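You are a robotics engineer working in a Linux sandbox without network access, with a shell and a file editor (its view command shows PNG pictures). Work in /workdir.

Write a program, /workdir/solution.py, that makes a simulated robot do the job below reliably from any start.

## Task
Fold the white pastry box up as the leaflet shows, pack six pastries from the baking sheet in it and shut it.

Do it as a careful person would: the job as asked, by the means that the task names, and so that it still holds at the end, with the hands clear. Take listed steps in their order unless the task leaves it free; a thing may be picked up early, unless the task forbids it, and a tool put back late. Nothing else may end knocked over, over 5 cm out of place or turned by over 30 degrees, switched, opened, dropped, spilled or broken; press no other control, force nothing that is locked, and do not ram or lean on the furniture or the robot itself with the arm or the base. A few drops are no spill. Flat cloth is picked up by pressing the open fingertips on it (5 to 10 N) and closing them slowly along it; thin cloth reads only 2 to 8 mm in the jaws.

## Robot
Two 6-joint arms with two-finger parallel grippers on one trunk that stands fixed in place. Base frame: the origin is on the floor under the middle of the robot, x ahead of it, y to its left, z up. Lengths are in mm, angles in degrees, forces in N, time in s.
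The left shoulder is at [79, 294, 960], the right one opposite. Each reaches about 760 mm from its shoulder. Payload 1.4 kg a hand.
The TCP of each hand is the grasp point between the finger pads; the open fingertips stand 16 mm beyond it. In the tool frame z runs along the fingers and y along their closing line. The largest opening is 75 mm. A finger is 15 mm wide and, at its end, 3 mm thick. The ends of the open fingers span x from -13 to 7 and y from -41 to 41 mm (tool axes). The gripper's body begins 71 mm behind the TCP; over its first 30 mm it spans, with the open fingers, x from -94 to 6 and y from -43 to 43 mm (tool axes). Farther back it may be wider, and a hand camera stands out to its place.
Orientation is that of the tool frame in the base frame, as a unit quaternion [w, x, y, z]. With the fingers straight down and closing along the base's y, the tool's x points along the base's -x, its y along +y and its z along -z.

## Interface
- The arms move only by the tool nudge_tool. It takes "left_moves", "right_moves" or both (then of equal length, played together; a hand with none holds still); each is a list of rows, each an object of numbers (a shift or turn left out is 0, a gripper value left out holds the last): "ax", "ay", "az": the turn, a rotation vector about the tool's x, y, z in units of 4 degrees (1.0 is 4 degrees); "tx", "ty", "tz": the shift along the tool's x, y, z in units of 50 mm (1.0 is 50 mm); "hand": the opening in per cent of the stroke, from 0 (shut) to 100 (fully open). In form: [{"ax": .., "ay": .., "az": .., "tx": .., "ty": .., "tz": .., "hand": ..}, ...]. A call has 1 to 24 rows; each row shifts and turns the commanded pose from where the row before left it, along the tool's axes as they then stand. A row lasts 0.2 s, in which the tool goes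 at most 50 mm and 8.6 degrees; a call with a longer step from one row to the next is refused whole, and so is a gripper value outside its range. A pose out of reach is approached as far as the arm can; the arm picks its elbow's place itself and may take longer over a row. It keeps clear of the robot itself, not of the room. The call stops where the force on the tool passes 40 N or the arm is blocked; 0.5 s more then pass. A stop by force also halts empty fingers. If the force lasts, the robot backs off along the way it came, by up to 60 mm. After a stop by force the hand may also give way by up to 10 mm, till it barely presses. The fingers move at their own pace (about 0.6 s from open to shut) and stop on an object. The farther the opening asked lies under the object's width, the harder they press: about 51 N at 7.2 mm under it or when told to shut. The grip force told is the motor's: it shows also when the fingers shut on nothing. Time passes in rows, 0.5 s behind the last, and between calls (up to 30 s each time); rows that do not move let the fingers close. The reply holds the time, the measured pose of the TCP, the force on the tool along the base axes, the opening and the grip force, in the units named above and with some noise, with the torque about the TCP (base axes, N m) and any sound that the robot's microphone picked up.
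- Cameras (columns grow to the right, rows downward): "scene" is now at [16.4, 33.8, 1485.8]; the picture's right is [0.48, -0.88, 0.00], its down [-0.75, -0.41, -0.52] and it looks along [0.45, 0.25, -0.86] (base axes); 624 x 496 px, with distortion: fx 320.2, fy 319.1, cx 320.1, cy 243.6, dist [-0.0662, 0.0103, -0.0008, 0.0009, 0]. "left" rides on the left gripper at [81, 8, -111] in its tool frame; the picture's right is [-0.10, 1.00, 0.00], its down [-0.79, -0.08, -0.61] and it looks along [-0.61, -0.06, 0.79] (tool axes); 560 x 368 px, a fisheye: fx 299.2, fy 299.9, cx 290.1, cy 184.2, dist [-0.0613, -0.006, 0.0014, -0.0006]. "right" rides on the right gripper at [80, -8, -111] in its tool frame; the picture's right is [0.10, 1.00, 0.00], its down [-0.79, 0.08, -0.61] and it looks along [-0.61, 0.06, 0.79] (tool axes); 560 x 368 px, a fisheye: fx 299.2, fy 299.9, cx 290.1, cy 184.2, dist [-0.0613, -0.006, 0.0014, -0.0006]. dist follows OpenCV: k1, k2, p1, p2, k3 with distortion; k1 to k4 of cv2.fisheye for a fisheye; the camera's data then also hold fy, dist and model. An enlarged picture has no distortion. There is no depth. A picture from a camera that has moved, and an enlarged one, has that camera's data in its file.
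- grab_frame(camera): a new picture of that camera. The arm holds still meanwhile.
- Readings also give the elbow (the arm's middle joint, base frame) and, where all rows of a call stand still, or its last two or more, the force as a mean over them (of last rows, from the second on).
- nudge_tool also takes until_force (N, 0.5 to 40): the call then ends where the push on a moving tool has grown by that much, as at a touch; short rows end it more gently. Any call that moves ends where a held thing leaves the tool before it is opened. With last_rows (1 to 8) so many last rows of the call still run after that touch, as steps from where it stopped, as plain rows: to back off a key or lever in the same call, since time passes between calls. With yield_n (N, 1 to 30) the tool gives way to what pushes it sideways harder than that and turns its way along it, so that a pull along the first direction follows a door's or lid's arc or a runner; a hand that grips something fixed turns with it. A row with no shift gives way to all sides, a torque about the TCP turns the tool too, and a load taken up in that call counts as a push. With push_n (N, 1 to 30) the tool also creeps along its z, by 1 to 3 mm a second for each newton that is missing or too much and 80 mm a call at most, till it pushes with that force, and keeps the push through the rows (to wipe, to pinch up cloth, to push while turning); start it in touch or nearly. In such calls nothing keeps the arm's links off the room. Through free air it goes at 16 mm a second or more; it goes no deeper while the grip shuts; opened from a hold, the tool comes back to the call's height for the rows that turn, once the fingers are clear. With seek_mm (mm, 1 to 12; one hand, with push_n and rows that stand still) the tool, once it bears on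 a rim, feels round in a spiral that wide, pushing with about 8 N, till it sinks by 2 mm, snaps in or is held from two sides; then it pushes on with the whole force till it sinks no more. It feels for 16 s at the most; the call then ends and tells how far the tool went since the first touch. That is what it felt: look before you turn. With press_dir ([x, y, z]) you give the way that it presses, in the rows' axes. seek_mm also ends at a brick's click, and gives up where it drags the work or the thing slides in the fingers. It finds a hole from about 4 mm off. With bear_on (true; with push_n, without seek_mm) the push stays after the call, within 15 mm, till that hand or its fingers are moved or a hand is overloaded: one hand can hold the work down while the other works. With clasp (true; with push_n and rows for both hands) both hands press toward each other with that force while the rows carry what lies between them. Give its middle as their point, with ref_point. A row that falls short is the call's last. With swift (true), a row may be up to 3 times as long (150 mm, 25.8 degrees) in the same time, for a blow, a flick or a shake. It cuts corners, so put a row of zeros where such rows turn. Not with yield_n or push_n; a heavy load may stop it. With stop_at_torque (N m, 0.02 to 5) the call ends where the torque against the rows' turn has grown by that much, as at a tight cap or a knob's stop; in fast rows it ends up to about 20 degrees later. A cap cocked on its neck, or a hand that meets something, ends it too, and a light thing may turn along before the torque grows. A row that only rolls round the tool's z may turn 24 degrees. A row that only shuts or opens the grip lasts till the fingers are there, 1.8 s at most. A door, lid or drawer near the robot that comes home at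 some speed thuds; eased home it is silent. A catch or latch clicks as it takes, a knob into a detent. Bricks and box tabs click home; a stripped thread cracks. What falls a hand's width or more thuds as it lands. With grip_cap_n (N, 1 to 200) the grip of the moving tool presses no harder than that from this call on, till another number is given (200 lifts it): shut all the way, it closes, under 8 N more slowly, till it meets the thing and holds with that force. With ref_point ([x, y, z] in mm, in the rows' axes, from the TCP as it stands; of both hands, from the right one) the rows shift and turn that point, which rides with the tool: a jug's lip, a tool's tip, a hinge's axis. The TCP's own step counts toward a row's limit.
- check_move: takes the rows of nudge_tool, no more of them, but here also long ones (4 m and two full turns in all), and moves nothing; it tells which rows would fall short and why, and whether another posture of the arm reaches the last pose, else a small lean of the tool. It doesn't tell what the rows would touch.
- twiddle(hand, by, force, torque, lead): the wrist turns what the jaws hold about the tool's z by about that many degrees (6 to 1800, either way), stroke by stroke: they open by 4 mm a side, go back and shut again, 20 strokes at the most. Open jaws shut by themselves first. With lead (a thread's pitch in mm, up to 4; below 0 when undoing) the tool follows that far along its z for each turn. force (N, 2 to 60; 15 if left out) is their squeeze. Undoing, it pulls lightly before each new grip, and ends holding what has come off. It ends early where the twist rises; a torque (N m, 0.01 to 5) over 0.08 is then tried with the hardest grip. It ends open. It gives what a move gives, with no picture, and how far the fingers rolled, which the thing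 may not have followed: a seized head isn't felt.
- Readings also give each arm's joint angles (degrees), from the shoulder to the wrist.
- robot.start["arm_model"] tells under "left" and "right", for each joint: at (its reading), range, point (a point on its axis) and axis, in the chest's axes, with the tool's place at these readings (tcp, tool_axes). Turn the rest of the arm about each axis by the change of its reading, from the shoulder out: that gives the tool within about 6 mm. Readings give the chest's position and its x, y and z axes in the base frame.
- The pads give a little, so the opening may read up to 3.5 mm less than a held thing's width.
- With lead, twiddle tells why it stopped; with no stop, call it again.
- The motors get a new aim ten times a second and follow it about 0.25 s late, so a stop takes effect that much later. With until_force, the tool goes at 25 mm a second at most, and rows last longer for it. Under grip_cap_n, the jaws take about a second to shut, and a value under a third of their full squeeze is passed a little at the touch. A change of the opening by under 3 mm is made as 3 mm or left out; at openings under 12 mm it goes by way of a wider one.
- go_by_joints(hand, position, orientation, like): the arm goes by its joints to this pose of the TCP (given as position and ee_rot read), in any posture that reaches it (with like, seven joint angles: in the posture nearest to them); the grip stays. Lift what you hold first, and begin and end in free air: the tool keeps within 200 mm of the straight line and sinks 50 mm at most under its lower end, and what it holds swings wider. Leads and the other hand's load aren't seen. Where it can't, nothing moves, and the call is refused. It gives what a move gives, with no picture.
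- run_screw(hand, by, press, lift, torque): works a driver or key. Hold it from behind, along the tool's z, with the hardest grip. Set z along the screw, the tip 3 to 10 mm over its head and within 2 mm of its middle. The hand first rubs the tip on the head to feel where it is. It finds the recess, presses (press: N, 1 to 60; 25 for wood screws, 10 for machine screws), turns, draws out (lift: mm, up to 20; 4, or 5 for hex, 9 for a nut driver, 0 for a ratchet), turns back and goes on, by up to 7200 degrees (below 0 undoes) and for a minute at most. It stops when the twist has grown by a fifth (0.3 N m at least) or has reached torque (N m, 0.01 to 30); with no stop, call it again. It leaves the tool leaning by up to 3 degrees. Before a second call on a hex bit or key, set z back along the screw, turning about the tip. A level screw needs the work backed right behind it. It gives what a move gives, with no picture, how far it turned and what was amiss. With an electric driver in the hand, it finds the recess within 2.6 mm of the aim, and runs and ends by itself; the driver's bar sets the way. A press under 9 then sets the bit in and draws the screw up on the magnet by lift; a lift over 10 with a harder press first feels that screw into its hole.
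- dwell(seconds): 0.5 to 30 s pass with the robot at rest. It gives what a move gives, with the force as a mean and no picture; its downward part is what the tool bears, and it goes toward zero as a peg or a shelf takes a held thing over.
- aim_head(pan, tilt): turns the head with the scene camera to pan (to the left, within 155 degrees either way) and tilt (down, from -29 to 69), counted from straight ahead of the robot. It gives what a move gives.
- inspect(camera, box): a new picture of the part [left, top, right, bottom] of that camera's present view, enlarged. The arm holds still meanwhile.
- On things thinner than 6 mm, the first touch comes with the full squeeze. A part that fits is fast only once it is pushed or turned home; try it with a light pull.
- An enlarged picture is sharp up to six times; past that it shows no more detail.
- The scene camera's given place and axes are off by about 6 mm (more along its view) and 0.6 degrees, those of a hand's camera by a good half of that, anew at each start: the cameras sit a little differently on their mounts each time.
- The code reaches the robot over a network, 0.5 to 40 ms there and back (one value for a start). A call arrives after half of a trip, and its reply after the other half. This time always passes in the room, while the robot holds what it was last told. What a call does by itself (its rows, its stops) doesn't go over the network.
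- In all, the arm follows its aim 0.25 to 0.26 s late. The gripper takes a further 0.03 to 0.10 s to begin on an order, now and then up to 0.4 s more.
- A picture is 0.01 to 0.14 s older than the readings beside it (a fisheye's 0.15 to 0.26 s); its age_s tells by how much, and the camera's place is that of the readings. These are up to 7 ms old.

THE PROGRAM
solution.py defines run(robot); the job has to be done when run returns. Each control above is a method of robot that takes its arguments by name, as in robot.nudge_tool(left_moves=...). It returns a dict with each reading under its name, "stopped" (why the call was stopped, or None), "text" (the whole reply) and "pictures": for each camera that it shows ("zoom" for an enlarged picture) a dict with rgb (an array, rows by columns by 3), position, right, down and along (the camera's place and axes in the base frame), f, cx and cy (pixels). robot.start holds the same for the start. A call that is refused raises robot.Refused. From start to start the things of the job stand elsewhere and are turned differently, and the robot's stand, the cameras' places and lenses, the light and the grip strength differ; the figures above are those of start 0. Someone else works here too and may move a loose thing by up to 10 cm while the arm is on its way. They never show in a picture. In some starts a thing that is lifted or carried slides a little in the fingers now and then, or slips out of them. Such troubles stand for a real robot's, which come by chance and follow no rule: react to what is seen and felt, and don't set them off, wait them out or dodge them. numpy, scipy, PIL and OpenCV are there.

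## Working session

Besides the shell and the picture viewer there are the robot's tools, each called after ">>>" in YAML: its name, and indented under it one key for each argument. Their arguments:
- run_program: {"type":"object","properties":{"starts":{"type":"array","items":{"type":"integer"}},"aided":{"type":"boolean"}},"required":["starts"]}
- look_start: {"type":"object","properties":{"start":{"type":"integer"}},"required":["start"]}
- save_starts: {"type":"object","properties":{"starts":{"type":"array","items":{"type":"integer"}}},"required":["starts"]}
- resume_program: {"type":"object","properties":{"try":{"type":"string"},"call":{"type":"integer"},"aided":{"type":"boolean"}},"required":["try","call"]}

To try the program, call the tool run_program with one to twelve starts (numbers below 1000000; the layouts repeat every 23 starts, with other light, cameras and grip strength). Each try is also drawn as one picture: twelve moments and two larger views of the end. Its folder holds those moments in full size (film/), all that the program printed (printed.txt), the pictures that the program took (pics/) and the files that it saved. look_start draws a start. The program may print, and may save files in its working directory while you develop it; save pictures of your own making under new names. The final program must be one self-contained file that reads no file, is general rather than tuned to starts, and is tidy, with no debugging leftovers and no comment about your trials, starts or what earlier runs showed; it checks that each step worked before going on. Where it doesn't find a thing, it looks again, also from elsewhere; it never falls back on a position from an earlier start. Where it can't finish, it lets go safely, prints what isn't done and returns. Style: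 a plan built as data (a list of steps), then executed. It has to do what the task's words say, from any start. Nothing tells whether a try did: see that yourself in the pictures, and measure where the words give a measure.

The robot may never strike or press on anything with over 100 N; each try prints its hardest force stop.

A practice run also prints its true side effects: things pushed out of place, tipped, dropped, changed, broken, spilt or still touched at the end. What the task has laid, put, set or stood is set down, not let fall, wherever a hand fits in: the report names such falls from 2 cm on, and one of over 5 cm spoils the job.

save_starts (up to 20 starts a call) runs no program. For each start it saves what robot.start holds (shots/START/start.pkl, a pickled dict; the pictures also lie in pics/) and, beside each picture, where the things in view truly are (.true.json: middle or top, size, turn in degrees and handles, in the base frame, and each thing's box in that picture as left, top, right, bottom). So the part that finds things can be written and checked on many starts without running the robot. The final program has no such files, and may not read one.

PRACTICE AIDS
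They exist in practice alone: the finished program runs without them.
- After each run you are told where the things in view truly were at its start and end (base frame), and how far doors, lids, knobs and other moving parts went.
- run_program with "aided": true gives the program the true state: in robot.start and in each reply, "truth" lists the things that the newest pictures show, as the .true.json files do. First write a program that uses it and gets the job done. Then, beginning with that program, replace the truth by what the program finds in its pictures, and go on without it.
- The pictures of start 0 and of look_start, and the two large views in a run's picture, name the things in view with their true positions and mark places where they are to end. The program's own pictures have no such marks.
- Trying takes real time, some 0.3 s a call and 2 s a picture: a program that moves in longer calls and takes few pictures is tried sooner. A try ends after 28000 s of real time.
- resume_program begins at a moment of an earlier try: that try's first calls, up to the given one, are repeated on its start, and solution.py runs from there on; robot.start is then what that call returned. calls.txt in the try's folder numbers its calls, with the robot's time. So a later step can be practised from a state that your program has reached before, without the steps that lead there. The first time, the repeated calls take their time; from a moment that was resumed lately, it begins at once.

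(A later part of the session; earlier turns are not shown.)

View /tmp/m.png

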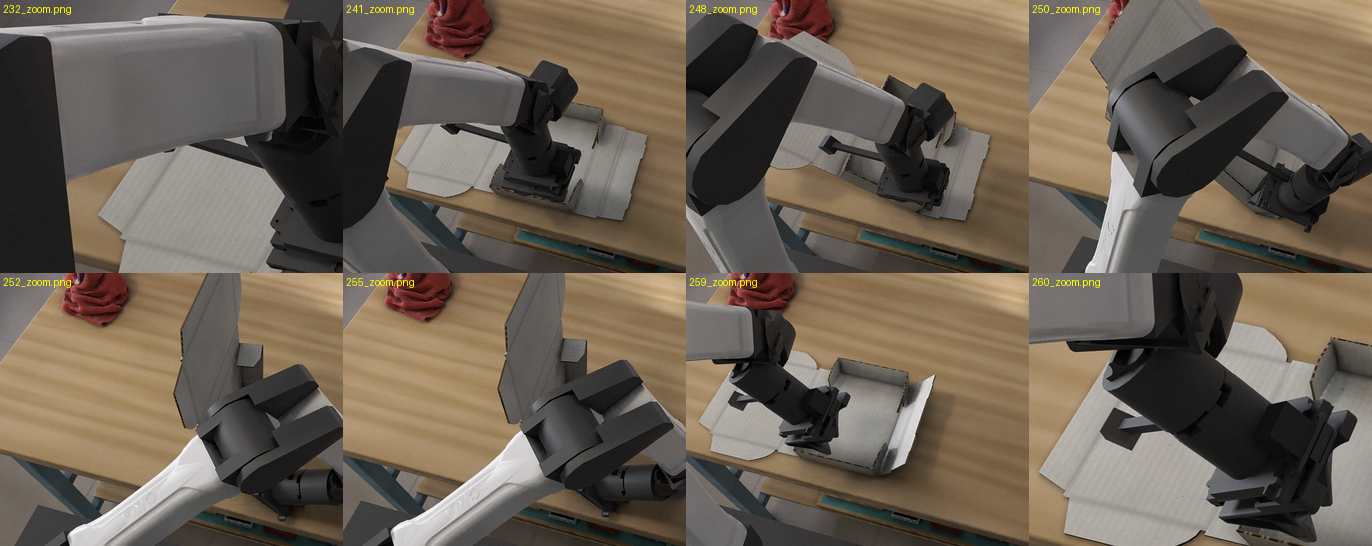

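```bash
cd /workdir; wc -l src/*.py dev/*.py; cat src/a_base.py src/b_arm.py
```

```text
   56 src/a_base.py
  322 src/b_arm.py
  161 src/c_box.py
  169 src/d_see.py
  254 src/e_fold.py
   69 dev/devlib.py
   17 dev/e1.py
   35 dev/e2.py
   28 dev/e3.py
   31 dev/f1.py
    9 dev/f2.py
   20 dev/f3.py
   70 dev/fake.py
   91 dev/lib0.py
   16 dev/mont.py
    7 dev/off.py
   17 dev/v1.py
   14 dev/v2.py
   14 dev/v3.py
   16 dev/v4.py
   34 dev/v5.py
   21 dev/v6.py
   21 dev/v7.py
   21 dev/v8.py
   21 dev/v9.py
   83 dev/vis0.py
   48 dev/x1.py
    6 dev/x2.py
   36 dev/xc.py
    7 dev/xr.py
 1714 total
"""Fold the white pastry box up, pack six pastries in it and shut it.

Lengths are in mm, angles in degrees, forces in N. The box frame has u toward the box's right side,
v toward its lid and w up from the table, with the origin under the middle of its base.
"""
from dataclasses import dataclass, field, replace

import cv2
import numpy as np
from scipy.optimize import least_squares
from scipy.spatial import cKDTree
from scipy.spatial.transform import Rotation

X, Y, Z = np.eye(3)


class Failed(Exception):
    """A step cannot be done or did not work."""


def vec(*values):
    return np.array(values, float)


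def unit(a):
    return a / np.linalg.norm(a, axis=-1, keepdims=True)


def turn(rotvec):
    return cv2.Rodrigues(np.radians(np.asarray(rotvec, float)))[0]


def turn_of(matrix):
    return np.degrees(Rotation.from_matrix(matrix).as_rotvec())


def wrap(angle):
    return (angle + 180) % 360 - 180


def cross(a, b):
    a, b = np.asarray(a), np.asarray(b)
    return a[..., [1, 2, 0]] * b[..., [2, 0, 1]] - a[..., [2, 0, 1]] * b[..., [1, 2, 0]]


def frame(along, closing):
    """Tool axes with the fingers along one direction, closing as near to the other as can be."""
    z = unit(along)
    x = unit(cross(closing, z))
    return np.column_stack([x, cross(z, x), z])


def downward(heading=0.0, pitch=0.0, lean=0.0):
    """Tool axes: fingers down, closing across the heading, pointing ahead by pitch and to the left by lean."""
    return turn(Z * heading) @ turn(X * lean) @ turn(-Y * pitch) @ np.diag([-1.0, 1.0, -1.0])


# ---------------------------------------------------------------- arms

JOINTS = [0, 1, 3, 4, 5, 6]
STIFFNESS = np.radians([80, 80, 80, 10, 10, 10])     # N m per degree
DEAD_BAND = vec(0.2, 0.45, 0.5, 0.42, 0.3, 0.32)     # what friction keeps a joint short of its aim
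FLEX = 0.08 / STIFFNESS                              # give that the motors' readings do not show
TORQUE_NOISE = vec(0.7, 1, 1, 0.1, 0.1, 0.1)
AMPLE = 12.0                                         # a margin to the joints' ends past which more is no better
STROKE = 75.0
TIP = vec(0, 0, 16)
TABLE = 740.0
MOUNT_FRONT, MOUNT_TOP = 150.0, 895.0                # the plate that carries the arms
FINGER = np.array([(x, y, z) for z, wide, thick in ((16, 5, 2.5), (2, 16, 4), (-12, 28, 6), (-35, 56, 16), (-58, 85, 25))
                   for x in np.linspace(-wide, 6, 2 + wide // 30) for y in (0, thick)], float)
BULK = np.array([(x, y, z) for x in (-94, -60, -27, 6) for y in (-45, -15, 15, 45) for z in (-68, -100, -135)]
                + [(x, y, z) for x in (70, 106) for y in (-25, 0, 25) for z in (-102, -138)] + [(20, 0, -150), (45, 0, -140)]
                + [(-44 + 45 * np.cos(a), 45 * np.sin(a), z) for a in np.arange(8) * np.pi / 4 for z in range(-165, -290, -30)])


@dataclass
class Aim:
    """The tool's point `at` lies on `point`, and there it pushes on the world with `force`."""
    point: np.ndarray
    axes: np.ndarray
    gap: float = None
    at: np.ndarray = field(default_factory=TIP.copy)
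    force: np.ndarray = field(default_factory=lambda: np.zeros(3))

    def about(self, at):
        """The same pose, told by another point of the tool."""
        return replace(self, point=self.point + self.axes @ (at - self.at), at=at)

    def shifted(self, shift, **changes):
        return replace(self, point=self.point + shift, **changes)

    def turned(self, origin, rotvec, **changes):
        step = turn(rotvec)
        return replace(self, point=origin + step @ (self.point - origin), axes=step @ self.axes, **changes)

    def tcp(self):
        return self.point - self.axes @ self.at

    def hull(self):
        """Points on the outside of the gripper, its camera and its wrist."""
        finger = FINGER + Y * (self.gap or 0) / 2
        return np.vstack([finger, finger * vec(1, -1, 1), BULK]) @ self.axes.T + self.tcp()

    def room(self):
        """How far the gripper, but for its fingers' ends, stays from the table and from the robot's plate."""
        points = self.hull()
        points = points[(points - self.tcp()) @ self.axes[:, 2] < -30]
        return min(points[:, 2].min() - TABLE, np.maximum(points[:, 0] - MOUNT_FRONT, points[:, 2] - MOUNT_TOP).min() - 8)

    def toward(self, other, share):
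        def mix(a, b):
            return a + (b - a) * share
        axes = turn(turn_of(other.axes @ self.axes.T) * share) @ self.axes
        return Aim(mix(self.point, other.point), axes, mix(self.gap, other.gap), mix(self.at, other.at),
                   mix(self.force, other.force))


class Arm:
    """Kinematics of one arm, its measured errors, and what it was last told."""

    def __init__(self, start, name):
        model = start["arm_model"][name]
        chest, origin = np.array(start["chest axes"]).T, np.array(start["chest position"])
        self.name = name
        self.side = 1 if name == "left" else -1
        self.home = np.array(model["at"], float)[JOINTS]
        self.range = np.array(model["range"], float)[JOINTS]
        self.points = np.array(model["point"])[JOINTS] @ chest.T + origin
        self.spins = unit(np.array(model["axis"])[JOINTS] @ chest.T)
        self.home_tcp = chest @ np.array(model["tcp"]) + origin
        self.home_axes = Rotation.from_matrix(chest @ np.array(model["tool_axes"]).T).as_matrix()
        self.offset = np.zeros(6)
        self.mount = np.zeros(6)
        self.read(start)
        self.adopt()
        camera, (tcp, axes) = start["pictures"][name], self.chain(self.q)[:2]
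        frame = Rotation.from_matrix(np.column_stack([camera["right"], camera["down"], camera["along"]])).as_matrix()
        self.camera = axes.T @ (camera["position"] - tcp), axes.T @ frame

    def chain(self, q):
        """TCP, tool axes, and each joint's place and axis."""
        axes, shift, points, spins = np.eye(3), np.zeros(3), [], []
        for point, spin, angle in zip(self.points, self.spins, q - self.home):
            points.append(axes @ point + shift)
            spins.append(axes @ spin)
            step = turn(spin * angle)
            shift = shift + axes @ (point - step @ point)
            axes = axes @ step
        return axes @ self.home_tcp + shift, axes @ self.home_axes, np.array(points), np.array(spins)

    def solve(self, tcp, axes, q, margin=0.0):
        """Joint angles near q that give the pose with that margin to the joints' ends, or None."""
        low, high = self.range[:, 0] + margin, self.range[:, 1] - margin
        for _ in range(40):
            place, frame, points, spins = self.chain(q)
            error = np.r_[tcp - place, 200 * np.radians(turn_of(axes @ frame.T))]
            if np.linalg.norm(error) < 0.03:
                return q
            jacobian = np.vstack([cross(spins, place - points).T, 200 * spins.T])
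            step = np.degrees(np.linalg.solve(jacobian.T @ jacobian + 30 * np.eye(6), jacobian.T @ error))
            after = np.clip(q + step * min(1.0, 20 / np.abs(step).max()), low, high)
            if np.abs(after - q).max() < 1e-4:
                break
            q = after
        return None

    def levers(self, q, at):
        """Joint torques (N m) for each newton at the tool's point `at`."""
        tcp, axes, points, spins = self.chain(q)
        return cross(spins, tcp + axes @ at - points) / 1000

    def sag(self, q):
        tcp, axes, points, spins = self.chain(q)
        masses = [(1, 1.47, (points[1] + points[2]) / 2), (2, 0.98, (points[2] + points[3]) / 2),
                  (3, 0.47, points[4]), (4, 0.4, points[5]), (5, 0.7, tcp + axes @ vec(-26, 0, -93))]
        torque = np.zeros(6)
        for last, mass, centre in masses:
            torque[:last + 1] -= 9.81e-3 * mass * cross(spins, centre - points)[:last + 1, 2]
        return FLEX * torque

    def note(self, tcp, axes, near):
        exact = self.solve(tcp, axes, near, -5)
        self.q = near if exact is None else exact

    def read(self, reply):
        w, x, y, z = reply[self.name + "_ee_rot"]
        self.note(np.array(reply[self.name + "_position"], float), Rotation.from_quat([x, y, z, w]).as_matrix(),
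                  np.array(reply[self.name + "_joint angles"], float)[JOINTS])
        self.gap = float(reply[self.name + "_finger_gap"])

    def adopt(self):
        """Take the pose as read for the commanded one."""
        self.told = self.due = self.wanted = self.q.copy()
        self.slack = np.zeros(6)
        self.aim = Aim(*self.pose(), self.gap)

    def load(self):
        """Joint torques with which the arm presses on something."""
        return STIFFNESS * (self.told - self.slack - self.q)

    def true_angles(self):
        return self.q + self.offset + self.sag(self.q) - FLEX * self.load()

    def pose(self, at=TIP):
        """Where the tool's point `at` truly is, and the tool's axes."""
        tcp, axes = self.chain(self.true_angles())[:2]
        return tcp + axes @ at, axes

    def push(self, at=None):
        """The force that the tool puts on the world, reckoned from how far the joints trail."""
        levers = self.levers(self.q, self.aim.at if at is None else at)
        return np.linalg.lstsq(levers / TORQUE_NOISE[:, None], self.load() / TORQUE_NOISE, rcond=None)[0]

    def middle(self, point):
        """A posture in the middle of the joints' ranges that faces the point."""
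        def bearing(place):
            return np.degrees(np.arctan2(*(place - self.points[0])[1::-1]))
        wrist = self.chain(np.r_[self.home[:4], 90, 0])[0]
        return vec(self.home[0] + self.spins[0, 2] * wrap(bearing(point) - bearing(wrist)), 35, 95, 40, 90, 0)

    def angles_for(self, aim, near=None, margin=4.0):
        """The readings at which the tool is truly at the aim, and the torques for its force; None out of reach."""
        q = self.solve(aim.tcp(), aim.axes, self.middle(aim.point) if near is None else near + self.offset, -4)
        if q is None:
            return None
        torque = self.levers(q, aim.at) @ aim.force
        q = q - self.offset - self.sag(q) + FLEX * torque
        for angles in (q, q + torque / STIFFNESS):
            if np.any(angles < self.range[:, 0] + margin) or np.any(angles > self.range[:, 1] - margin):
                return None
        return q, torque

    def row(self, gap):
        """The next row toward the joint angles that are due."""
        tcp, axes = self.chain(self.told)[:2]
        for share in 0.8 ** np.arange(20):
            told = self.due if share == 1 else self.told + share * (self.due - self.told)
            new_tcp, new_axes = self.chain(told)[:2]
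            shift, angle = axes.T @ (new_tcp - tcp), turn_of(axes.T @ new_axes)
            if np.linalg.norm(shift) < 49 and np.linalg.norm(angle) < 8.4:
                break
        self.told = told
        row = dict(zip(("tx", "ty", "tz", "ax", "ay", "az"), map(float, np.r_[shift / 50, angle / 4])))
        row["hand"] = float(np.clip(100 * gap / STROKE, 0, 100))
        return row

    def steps_to(self, aim, pace):
        """Number of rows from the last aim to this one."""
        shift = np.linalg.norm(aim.tcp() - self.aim.tcp()) + 2.5 * np.linalg.norm(aim.force - self.aim.force)
        angle = np.linalg.norm(turn_of(aim.axes @ self.aim.axes.T)) + 0.9 * np.linalg.norm(aim.force - self.aim.force)
        return int(np.ceil(max(shift / pace, angle / min(7.0, 0.5 * pace), 1)))

    def rows_to(self, aim, count):
        """Rows to the aim, with what friction and the wanted force take added to the command."""
        start = self.aim
        if abs(start.at[1] - aim.at[1]) > abs(start.gap - aim.gap) / 2 + 1 or np.any(start.at[::2] != aim.at[::2]):
            start = start.about(aim.at)
        rows = []
        for share in np.arange(1, count + 1) / count:
            between = start.toward(aim, share)
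            found = self.angles_for(between, self.wanted, 0.8)
            if found is None:
                raise Failed(f"the {self.name} hand cannot reach {between.point.round()}")
            rows.append(self.row_for(*found, between.gap))
        self.aim = aim
        return rows

    def row_for(self, q, torque, gap):
        self.slack = np.clip(self.slack + 4 * (q - self.wanted), -DEAD_BAND, DEAD_BAND)
        self.wanted = q
        self.due = q + torque / STIFFNESS + self.slack
        return self.row(gap)

    def swing_to(self, aim):
        """Aims on the way that the joints take to this one, kept as high as the lower end."""
        found = self.angles_for(aim)
        if found is None:
            raise Failed(f"the {self.name} hand cannot reach {aim.point.round()}")
        start, end = self.wanted + self.offset + self.sag(self.wanted), found[0] + self.offset + self.sag(found[0])
        count = int(np.ceil(np.abs(end - start).max() / 12))
        aims = []
        for share in np.arange(1, count) / max(count, 1):
            tcp, axes = self.chain(start + (end - start) * share)[:2]
            between = Aim(tcp + axes @ TIP, axes)
            low = min(self.aim.about(TIP).point[2], aim.about(TIP).point[2]) - between.point[2]
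            aims.append(between.shifted(Z * low) if low > 0 and self.angles_for(between.shifted(Z * low)) else between)
        return [replace(between, gap=aim.gap) for between in aims] + [aim]

    def margin(self, aims):
        """How far the joints stay from their ends on the way through the aims; below 0 where one is out of reach."""
        least, near = 90.0, None
        for aim in aims:
            found = self.angles_for(aim, near, 0.0) if aim.room() > 7 else None
            if found is None:
                return -1.0
            near = found[0]
            told = near + found[1] / STIFFNESS
            least = min(least, *(np.minimum(near, told) - self.range[:, 0]), *(self.range[:, 1] - np.maximum(near, told)))
        return least

    def best(self, options, aims_of, others=()):
        """The first option whose aims leave ample room to the joints' ends and to the other hand's aims, else the roomiest."""
        tree = cKDTree(np.vstack([aim.hull() for aim in others])) if others else None
        chosen, most = None, 2.0
        for option in options:
            aims = aims_of(option)
            score = min(AMPLE, (min(tree.query(aim.hull())[0].min() for aim in aims) - 22) / 2) if others else AMPLE
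            score = min(score, self.margin(aims)) if score > most else score
            if score > most:
                chosen, most = option, score
            if most >= AMPLE:
                break
        if chosen is None:
            raise Failed(f"the {self.name} hand cannot reach {aims_of(options[0])[0].point.round()}")
        return chosen

    def miss(self):
        return self.pose(self.aim.at)[0] - self.aim.point


class Body:
    """Both arms and the cameras."""

    def __init__(self, robot):
        self.robot = robot
        self.left, self.right = Arm(robot.start, "left"), Arm(robot.start, "right")
        self.arms = (self.left, self.right)
        self.reply = robot.start

    def other(self, arm):
        return self.right if arm is self.left else self.left

    def take(self, reply):
        self.reply = reply
        for arm in self.arms:
            arm.read(reply)

    def play(self, rows, **options):
        for first in range(0, max(map(len, rows.values())), 24):
            moves = {arm.name + "_moves": part[first:first + 24] for arm, part in rows.items()}
            self.take(self.robot.nudge_tool(**moves, **options))
            if "short by" in self.reply["text"]: log("SHORT", [l for l in self.reply["text"].split("\n") if "short by" in l])
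            if self.reply["stopped"]:
                for arm in rows:
                    arm.adopt()
                raise Failed(f"a move was stopped: {self.reply['stopped']}")

    def move(self, paths, pace=35.0, rest=0, **options):
        """Lead each arm through its list of aims; the lists' items are reached together."""
        saved = {arm: dict(vars(arm)) for arm in paths}
        rows = {arm: [] for arm in paths}
        try:
            for index in range(max(map(len, paths.values()))):
                aims = {arm: path[min(index, len(path) - 1)] for arm, path in paths.items()}
                aims = {arm: aim if aim.gap is not None else replace(aim, gap=arm.aim.gap) for arm, aim in aims.items()}
                count = max(arm.steps_to(aim, pace) for arm, aim in aims.items())
                for arm, aim in aims.items():
                    rows[arm] += arm.rows_to(aim, count)
        except Failed:
            for arm, state in saved.items():
                vars(arm).update(state)
            raise
        while any(arm.told is not arm.due for arm in paths):
            for arm in paths:
                rows[arm].append(arm.row(arm.aim.gap))
        self.play({arm: part + [{"hand": part[-1]["hand"]}] * rest for arm, part in rows.items()}, **options)

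    def go(self, arm, *aims, **options):
        self.move({arm: list(aims)}, **options)

    def travel(self, goals, rest=0):
        """Swing each arm through free air to its aim."""
        for arm in goals:
            if np.abs(arm.told - arm.q).max() > 2:
                log("ASTRAY", arm.name, arm.told - arm.q)
                arm.adopt()
        self.move({arm: arm.swing_to(aim) for arm, aim in goals.items()}, pace=45, rest=rest)
```

```bash
cd /workdir; cat src/c_box.py src/e_fold.py
```

```text
# ---------------------------------------------------------------- the blank

CARD = 2.8


@dataclass
class Panel:
    parent: str
    hinge: np.ndarray       # a point of the crease in the flat blank
    outward: np.ndarray     # from the crease into this panel
    outline: np.ndarray


def blank_panels():
    def mirrored(points):
        return [(-u, v) for u, v in points[::-1]]

    def add(name, parent, hinge, outward, outline):
        panels[name] = Panel(parent, vec(*hinge, CARD / 2), vec(*outward, 0), np.array(outline, float))

    def middle(name, parent, hinge, way, half):
        add(name, parent, (0, hinge), (0, way), half + mirrored(half))

    def pair(name, parent, hinge, outward, outline):
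        add("right " + name, parent.format("right"), hinge, outward, outline)
        add("left " + name, parent.format("left"), (-hinge[0], hinge[1]), (-outward[0], outward[1]), mirrored(outline))

    panels = {}
    middle("base", None, 0, 0, [(101.5, -76.7), (101.5, 76.7)])
    pair("side", "base", (101.5, 0), (1, 0), [(101.5, -73.3), (144.6, -73.3), (144.6, 73.3), (101.5, 73.3)])
    pair("front ear", "{} side", (124, -73.3), (0, -1),
         [(105.3, -73.3), (105.3, -128.5), (133.5, -128.5), (143, -109), (143, -73.3)])
    pair("back ear", "{} side", (124, 73.3), (0, 1), [(105.3, 73.3), (143, 73.3), (143, 104), (133, 123.6), (105.3, 123.6)])
    middle("front wall", "base", -76.7, -1, [(103, -119.7), (103, -76.7)])
    middle("wall top", "front wall", -119.7, -1, [(99.2, -126.6), (99.2, -119.7)])
    middle("inner wall", "wall top", -126.6, -1,
           [(38, -166.8), (40, -169.7), (71, -169.7), (73, -166.8), (96.3, -166.8), (99, -126.6)])
    middle("back wall", "base", 76.7, 1, [(101.7, 76.7), (101.7, 119.9)])
    middle("lid", "back wall", 119.9, 1, [(97.4, 119.9), (97.4, 263)])
    pair("lid wing", "lid", (97.3, 191), (1, 0),
         [(97.3, 126.3), (104, 129), (112, 135.5), (120, 144), (126.5, 153.5), (132.5, 164.5), (132.5, 243), (97.3, 256)])
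    middle("lid flap", "lid", 263, 1, [(93, 263), (81, 298)])
    return panels


PANELS = blank_panels()
SLOTS = [np.array([(u - 18.5, -72.3), (u - 18.5, -67.4), (u + 18.5, -67.4), (u + 18.5, -72.3)]) for u in (-56.4, 56.4)]


def edge_samples(outline, step):
    """Points along a polygon's sides, with their normals to the right of the way round."""
    points, normals = [], []
    for a, b in zip(outline, np.roll(outline, -1, axis=0)):
        length = np.linalg.norm(b - a)
        count = max(1, int(length / step)) if length >= 6 else 0
        for share in (np.arange(count) + 0.5) / max(count, 1):
            points.append(a + (b - a) * (1.5 + share * (length - 3)) / length)
            normals.append(vec(b[1] - a[1], a[0] - b[0]) / length)
    return np.reshape(points, (-1, 2)), np.reshape(normals, (-1, 2))


def within(outline, points):
    """Which of the points lie inside the polygon."""
    inside = np.zeros(points.shape[:-1], bool)
    x, y = points[..., 0], points[..., 1]
    for (ax, ay), (bx, by) in zip(outline, np.roll(outline, -1, axis=0)):
        if ay != by:
            inside ^= ((ay > y) != (by > y)) & (x < ax + (y - ay) * (bx - ax) / (by - ay))
    return inside


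def cut_edges(name, step=5.0):
    """Samples of a panel's cut edges (not its creases), with outward normals, in the flat blank."""
    points, normals = edge_samples(PANELS[name].outline, step)
    free = ~np.any([within(panel.outline, points + normals) for panel in PANELS.values()], axis=0)
    parts = [(points[free], normals[free])] + [edge_samples(slot, step) for slot in SLOTS if name == "base"]
    return tuple(np.vstack(column) for column in zip(*parts))


CUTS = {name: cut_edges(name) for name in PANELS}


@dataclass
class Crease:
    """A crease in the base frame; a panel at 0 degrees lies `out` from it and at 90 degrees `up`."""
    origin: np.ndarray
    out: np.ndarray
    up: np.ndarray

    @property
    def axis(self):
        return cross(self.out, self.up)

    def way(self, angle):
        return np.cos(np.radians(angle)) * self.out + np.sin(np.radians(angle)) * self.up

    def point(self, angle, radius):
        return self.origin + radius * self.way(angle)

    def slid(self, along):
        return replace(self, origin=self.origin + along * self.axis)


@dataclass
class Box:
    """Where the box lies and how far each crease is folded."""
    x: float
    y: float
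    yaw: float
    folds: dict = field(default_factory=dict)

    @property
    def axes(self):
        return turn(Z * self.yaw)

    def at(self, u, v=None, w=0.0):
        """A point of the box frame in the base frame."""
        local = u if v is None else vec(u, v, w)
        return local @ self.axes.T + vec(self.x, self.y, TABLE)

    def local(self, points):
        return (points - vec(self.x, self.y, TABLE)) @ self.axes

    def toward(self, other, share):
        return replace(self, x=self.x + (other.x - self.x) * share, y=self.y + (other.y - self.y) * share,
                       yaw=self.yaw + wrap(other.yaw - self.yaw) * share)

    def folded(self, changes):
        return replace(self, folds={**self.folds, **changes})

    def placement(self, name):
        """The turn and shift that take a panel from the flat blank to its place in the base frame."""
        panel = PANELS[name]
        if panel.parent is None:
            return self.axes, vec(self.x, self.y, TABLE)
        axes, shift = self.placement(panel.parent)
        fold = turn(cross(panel.outward, Z) * self.fold(name))
        return axes @ fold, shift + axes @ (panel.hinge - fold @ panel.hinge)

    def crease(self, name):
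        panel = PANELS[name]
        axes, shift = self.placement(panel.parent)
        return Crease(axes @ panel.hinge + shift, axes @ panel.outward, axes @ Z)

    def fold(self, name):
        return self.folds.get(name, 0.0)

    def on(self, name, points):
        """Points of a panel, given in the flat blank, in the base frame."""
        axes, shift = self.placement(name)
        return np.asarray(points, float) @ axes.T + shift


def lifted(points, height):
    return np.column_stack([points, np.full(len(points), height)])


FLAT_POINTS = lifted(np.vstack([points for points, _ in CUTS.values()]), CARD)
FLAT_NORMALS = lifted(np.vstack([normals for _, normals in CUTS.values()]), 0.0)



# ---------------------------------------------------------------- moves of the hands

HOVER = TABLE + 110


def finger(side, gap):
    return TIP + Y * side * gap / 2


def above(aim, height=HOVER):
    return aim.shifted(Z * max(height - aim.point[2], 0), force=np.zeros(3))


def park_aim(arm):
    return Aim(vec(290, arm.side * 520, TABLE + 200), downward(arm.side * 35, 15), STROKE)


@dataclass
class Grasp:
    """Where and how the fingers pinch a panel."""
    name: str
    length: float
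    side: int
    along: float = 0.0
    slant: float = 0.0
    depth: float = 14.0

    def aim(self, box, fold, push=0.0):
        crease = box.crease(self.name).slid(self.along)
        inward = crease.axis * np.sin(np.radians(self.slant)) - crease.way(fold) * np.cos(np.radians(self.slant))
        return Aim(crease.point(fold, self.length), frame(inward, self.side * crease.way(fold + 90)), 0,
                   TIP - Z * self.depth, -Z * push)

    def entry(self, box, fold):
        """The open fingers astride the edge of the panel as it now stands."""
        angle, crease = box.fold(self.name), box.crease(self.name).slid(self.along)
        aside = self.depth * np.tan(np.radians(fold - angle))
        return replace(self.aim(box, fold), point=crease.point(angle, self.length) + crease.way(fold + 90) * aside / 2, gap=22 + aside)


class Job:
    def __init__(self, body, eyes, box):
        self.body, self.eyes, self.box = body, eyes, box
        self.left, self.right = body.arms

    def look(self, tag=''):
        self.box = self.eyes.look(self.box, tag)
        return self.box

    def expect(self, name, angle):
        self.box = self.box.folded({name: angle})

    def rise(self, arm, height=HOVER):
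        self.body.go(arm, above(arm.aim, height))

    def park(self, arm):
        self.body.travel({arm: park_aim(arm)})

    def hold_still(self, seconds):
        self.body.take(self.body.robot.dwell(seconds=seconds))

    def press(self, arm, aim):
        """Come down gently on the aim's point and take up its force."""
        free = replace(aim, force=np.zeros(3))
        self.body.go(arm, free.shifted(Z * 9))
        self.body.go(arm, free, aim, pace=6)

    def unpress(self, arm, height=HOVER):
        """Take the force off where the hand now is, then lift it."""
        here = replace(arm.aim, point=arm.pose(arm.aim.at)[0])
        self.body.go(arm, replace(here, force=np.zeros(3)).shifted(Z * 2), pace=15)
        self.rise(arm, height)

    def lever(self, crease, length, angle, to=90, most=40, force=17, stay=2):
        """Prise a panel up by its edge while the other fingertip holds the card down behind its crease."""
        arm, flat = self.left, angle < 5
        back = 8.5 if flat else min(40, STROKE - 7 - length * np.cos(np.radians(angle)))
        anchor = crease.origin - back * crease.out + Z * (CARD / 2)

        def reach(fold):
            edge = crease.point(fold, length) - anchor
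            return np.hypot(edge @ crease.out, edge[2]), np.arctan2(edge[2], edge @ crease.out)

        span, rise = reach(angle)
        height = span * np.sin(rise + (np.arcsin(CARD / span) if flat else 0))
        stroke = [(np.degrees(rise - np.arcsin(height / span)), np.sqrt(span ** 2 - height ** 2))
                  for span, rise in map(reach, np.arange(angle, to + 1, 5))]
        stroke = [(lean, gap) for lean, gap in stroke if lean <= most]
        wide = min(STROKE, stroke[0][1] + 9)

        def aim(side, lean, gap, spread, push):
            axes = turn(crease.axis * lean) @ frame(-Z, side * crease.out)
            return Aim(anchor + Z, axes, gap, finger(-side, spread), -push * Z)

        (first, opening), (last, _) = stroke[0], stroke[-1]
        side = arm.best([1, -1], lambda way: [aim(way, lean, wide, wide, force) for lean in (first - 1, last)])
        self.body.travel({arm: above(aim(side, first - 1, wide, wide, 0), TABLE + 70)})
        self.press(arm, aim(side, first - 1, wide, wide, force))
        self.body.go(arm, aim(side, first, opening - 9, opening, force), rest=2, grip_cap_n=15 if flat else 9)
        log('  lever', angle, 'back', back, 'gap', arm.gap, 'exp', vec(*stroke[0]), arm.miss())
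        tight = opening - arm.gap + (6 if flat else 2.5)
        self.body.go(arm, *[aim(side, lean, gap - tight, gap, force) for lean, gap in stroke[1::2] + stroke[-1:]], pace=20)
        log('    gap', arm.gap, 'exp', vec(*stroke[-1]), arm.miss(), arm.push())
        self.look('  in')
        if stay:
            self.hold_still(stay)
        self.body.go(arm, aim(side, last, STROKE, STROKE, 0.6 * force), aim(side, last, STROKE, STROKE, 0), pace=15, rest=1)
        self.rise(arm, TABLE + 70)

    def pinch(self, arm, entry, held=None, grip=25):
        """Go in along the fingers and shut them on the card."""
        self.body.go(arm, entry.shifted(-entry.axes[:, 2] * 30), entry, pace=20)
        self.body.go(arm, replace(entry, gap=0), rest=1, grip_cap_n=grip)
        self.body.go(arm, replace(held or entry, gap=0), rest=2, pace=8)
        log('  pinch', arm.gap, arm.miss(), arm.push())
        if not 1.2 < arm.gap < 6:
            raise Failed("the fingers missed the card")

    def take(self, name, length, then, folds=(35, 45, 55, 65, 75, 90)):
        """Pinch a panel by its edge so that the aims of then(grasp) are in reach."""
        arm, box, angle = self.left, self.box, self.box.fold(name)

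        def aims(option):
            grasp, fold = option
            entry = grasp.entry(box, fold)
            return [entry.shifted(-entry.axes[:, 2] * 30), entry, grasp.aim(box, fold)] + then(grasp)

        options = [(Grasp(name, length, side, along, slant), max(fold, angle)) for fold in folds if fold <= angle + 38
                   for slant in (0, 25, -25) for along in (0, 40, -40) for side in (1, -1)]
        grasp, fold = option = arm.best(options, aims)
        log('  take', option)
        over, entry, held = aims(option)[:3]
        self.body.travel({arm: above(over, TABLE + 70)})
        self.pinch(arm, entry, held)
        self.expect(name, fold)
        return grasp

    def swing(self, grasp, to, push=3):
        """Fold the pinched panel to that angle."""
        first = self.box.fold(grasp.name)
        self.body.go(self.left, *[grasp.aim(self.box, fold, push=push) for fold in np.linspace(first, to, 2 + int(abs(to - first) / 15))[1:]], pace=20)
        self.expect(grasp.name, to)

    def carry(self, grasp, poses):
        """Move the box over the table by the pinched panel."""
        aims, fold = [], self.box.fold(grasp.name)
        for pose in poses:
            steps = 1 + int(abs(wrap(pose.yaw - self.box.yaw)) / 10)
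            aims += [grasp.aim(self.box.toward(pose, share), fold) for share in np.arange(1, steps + 1) / steps]
            self.box = self.box.toward(pose, 1)
        self.body.go(self.left, grasp.aim(self.box, fold) if not aims else aims[0], *aims[1:], pace=25)

    def drop(self, grasp):
        aim = grasp.aim(self.box, self.box.fold(grasp.name))
        self.body.go(self.left, aim)
        self.body.go(self.left, *[replace(aim, gap=40)] * 3, aim.shifted(-aim.axes[:, 2] * 45, gap=40))

    def prise(self, name, hinge, edge, enough):
        """Lever a flat panel's edge up till it rests at that angle about the crease of the panel `hinge`."""
        for _ in range(6):
            box = self.look(name)
            crease = box.folded({PANELS[hinge].parent: 0}).crease(hinge)
            reach = box.on(name, edge) - crease.origin
            length, angle = np.hypot(reach @ crease.out, reach[2]), np.degrees(np.arctan2(reach[2], reach @ crease.out))
            if angle >= enough:
                return
            crease = crease.slid(-25 * np.sign(crease.axis @ (crease.origin - self.left.points[0])))
            self.lever(crease, length, angle, most=34 if angle < 5 else 40)
            self.expect(name, box.fold(name) + 14)

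    def tip_up(self, name, to=91, seconds=10, push=7):
        """Hold the box by a side and tip it onto its flat front or back wall, so that the table folds that wall."""
        arm, box, crease = self.left, self.box, self.box.crease(name)

        def grasp(option):
            wall, slant, inside = option
            way = np.sign(box.crease(wall).axis @ crease.out)
            side = 1 if (Grasp(wall, 43.1, 1).aim(box, 89).axes[:, 0] @ crease.out) < 0 else -1
            return Grasp(wall, 43.1, side, way * (76.7 - inside), way * slant, 25)

        def tipped(option, angle, force=push):
            return grasp(option).aim(box, 89).turned(crease.origin, -crease.axis * angle, force=-Z * force)

        def aims(option):
            entry = replace(grasp(option).entry(box, 89), gap=26)
            return [entry.shifted(-entry.axes[:, 2] * 40), entry] + [tipped(option, angle) for angle in np.linspace(0, to, 7)]

        option = arm.best([(wall, slant, 56) for slant in (38, 42, 34) for wall in ("left side", "right side")], aims)
        over, entry, *path = aims(option)
        log('  tip', option)
        self.body.travel({arm: above(over, TABLE + 90)})
        self.body.go(arm, over)
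        self.pinch(arm, entry, tipped(option, 0, 0), grip=200)
        for part in (path[:3], path[3:5], path[5:]):
            self.body.go(arm, *part, pace=14)
            log('  ', arm.miss(), arm.push(), turn_of(arm.pose()[1] @ arm.aim.axes.T))
            self.look(' tipped')
        self.hold_still(seconds)
        self.look(' held')
        self.body.go(arm, *[tipped(option, angle, force) for angle, force in ((75, 5), (60, 3), (40, 0), (20, 0), (0, 0))], pace=14)
        self.body.go(arm, *[replace(arm.aim, gap=30)] * 3, replace(over, gap=30))
        self.expect(name, 54)

    def hold(self, arm, spots, others, force=9):
        """Press the box on the table with the shut fingers, clear of the other hand's aims."""
        def aims(option):
            spot, lean, swing, roll = option
            point = self.box.at(*spot, CARD)
            away = turn(Z * swing) @ unit((point - arm.points[0]) * vec(1, 1, 0))
            axes = frame(away * np.sin(np.radians(lean)) - Z * np.cos(np.radians(lean)), cross(Z, away)) @ turn(Z * roll)
            corners = TIP + np.array([(x, y, 0) for x in (-5, 6) for y in (-2.5, 2.5)])
            aim = Aim(point, axes, 0, corners[np.argmin(corners @ axes[2])], -Z * force)
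            return [above(aim, TABLE + 70), aim]

        if arm.aim.force.any():
            if cKDTree(np.vstack([aim.hull() for aim in others])).query(arm.aim.hull())[0].min() > 35:
                return
            self.unpress(arm, TABLE + 70)
        options = [(spot, lean, swing, roll) for lean in (30, 40, 50) for swing in (0, 25, -25) for roll in (0, 180, 90, -90)
                   for spot in spots]
        option = arm.best(options, aims, others + [self.body.other(arm).aim])
        over, aim = aims(option)
        self.body.travel({arm: over})
        self.press(arm, aim)
        log('  hold', option, arm.miss(), 'F', arm.push())

    def twist(self, name, spot, to, seconds=8, push=0):
        """Pinch an ear from above, stand its side upright and roll the hand about its crease."""
        arm, angle = self.left, self.box.fold(name)
        upright = self.box.folded({PANELS[name].parent: 89})

        def aim(side, fold, gap=0, force=0):
            box = upright.folded({name: fold})
            return Aim(box.on(name, spot), frame(-Z, side * box.crease(name).way(fold + 90)), gap, TIP - vec(7, 0, 11), -Z * force)

        def arc(side, first, last):
            return [aim(side, fold, force=push) for fold in np.linspace(first, last, 2 + int(abs(last - first) / 14))]

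        side = arm.best([1, -1], lambda way: [aim(way, angle).shifted(Z * 35)] + arc(way, angle, to)[::2] + [aim(way, to)])
        entry = replace(aim(side, angle, 26), point=self.box.on(name, spot))
        path = arm.swing_to(entry.shifted(Z * 35)) + arc(side, angle, to)
        self.hold(self.right, [(u, v) for v in (-140, -155) for u in (0, -45, 45, -80, 80)], path)
        self.body.travel({arm: entry.shifted(Z * 35)})
        self.pinch(arm, entry, aim(side, angle))
        self.body.go(arm, *arc(side, angle, to), pace=20)
        log('  twisted', arm.miss(), arm.push(), turn_of(arm.pose()[1] @ arm.aim.axes.T))
        self.hold_still(seconds)
        self.look(' twisted')
        rest = 0.57 * to + 5
        self.body.go(arm, *arc(side, to, rest), aim(side, rest), pace=20)
        self.body.go(arm, *[aim(side, rest, 24)] * 3, aim(side, rest, 24).shifted(Z * 35))
        self.expect(name, 0.57 * to)
```

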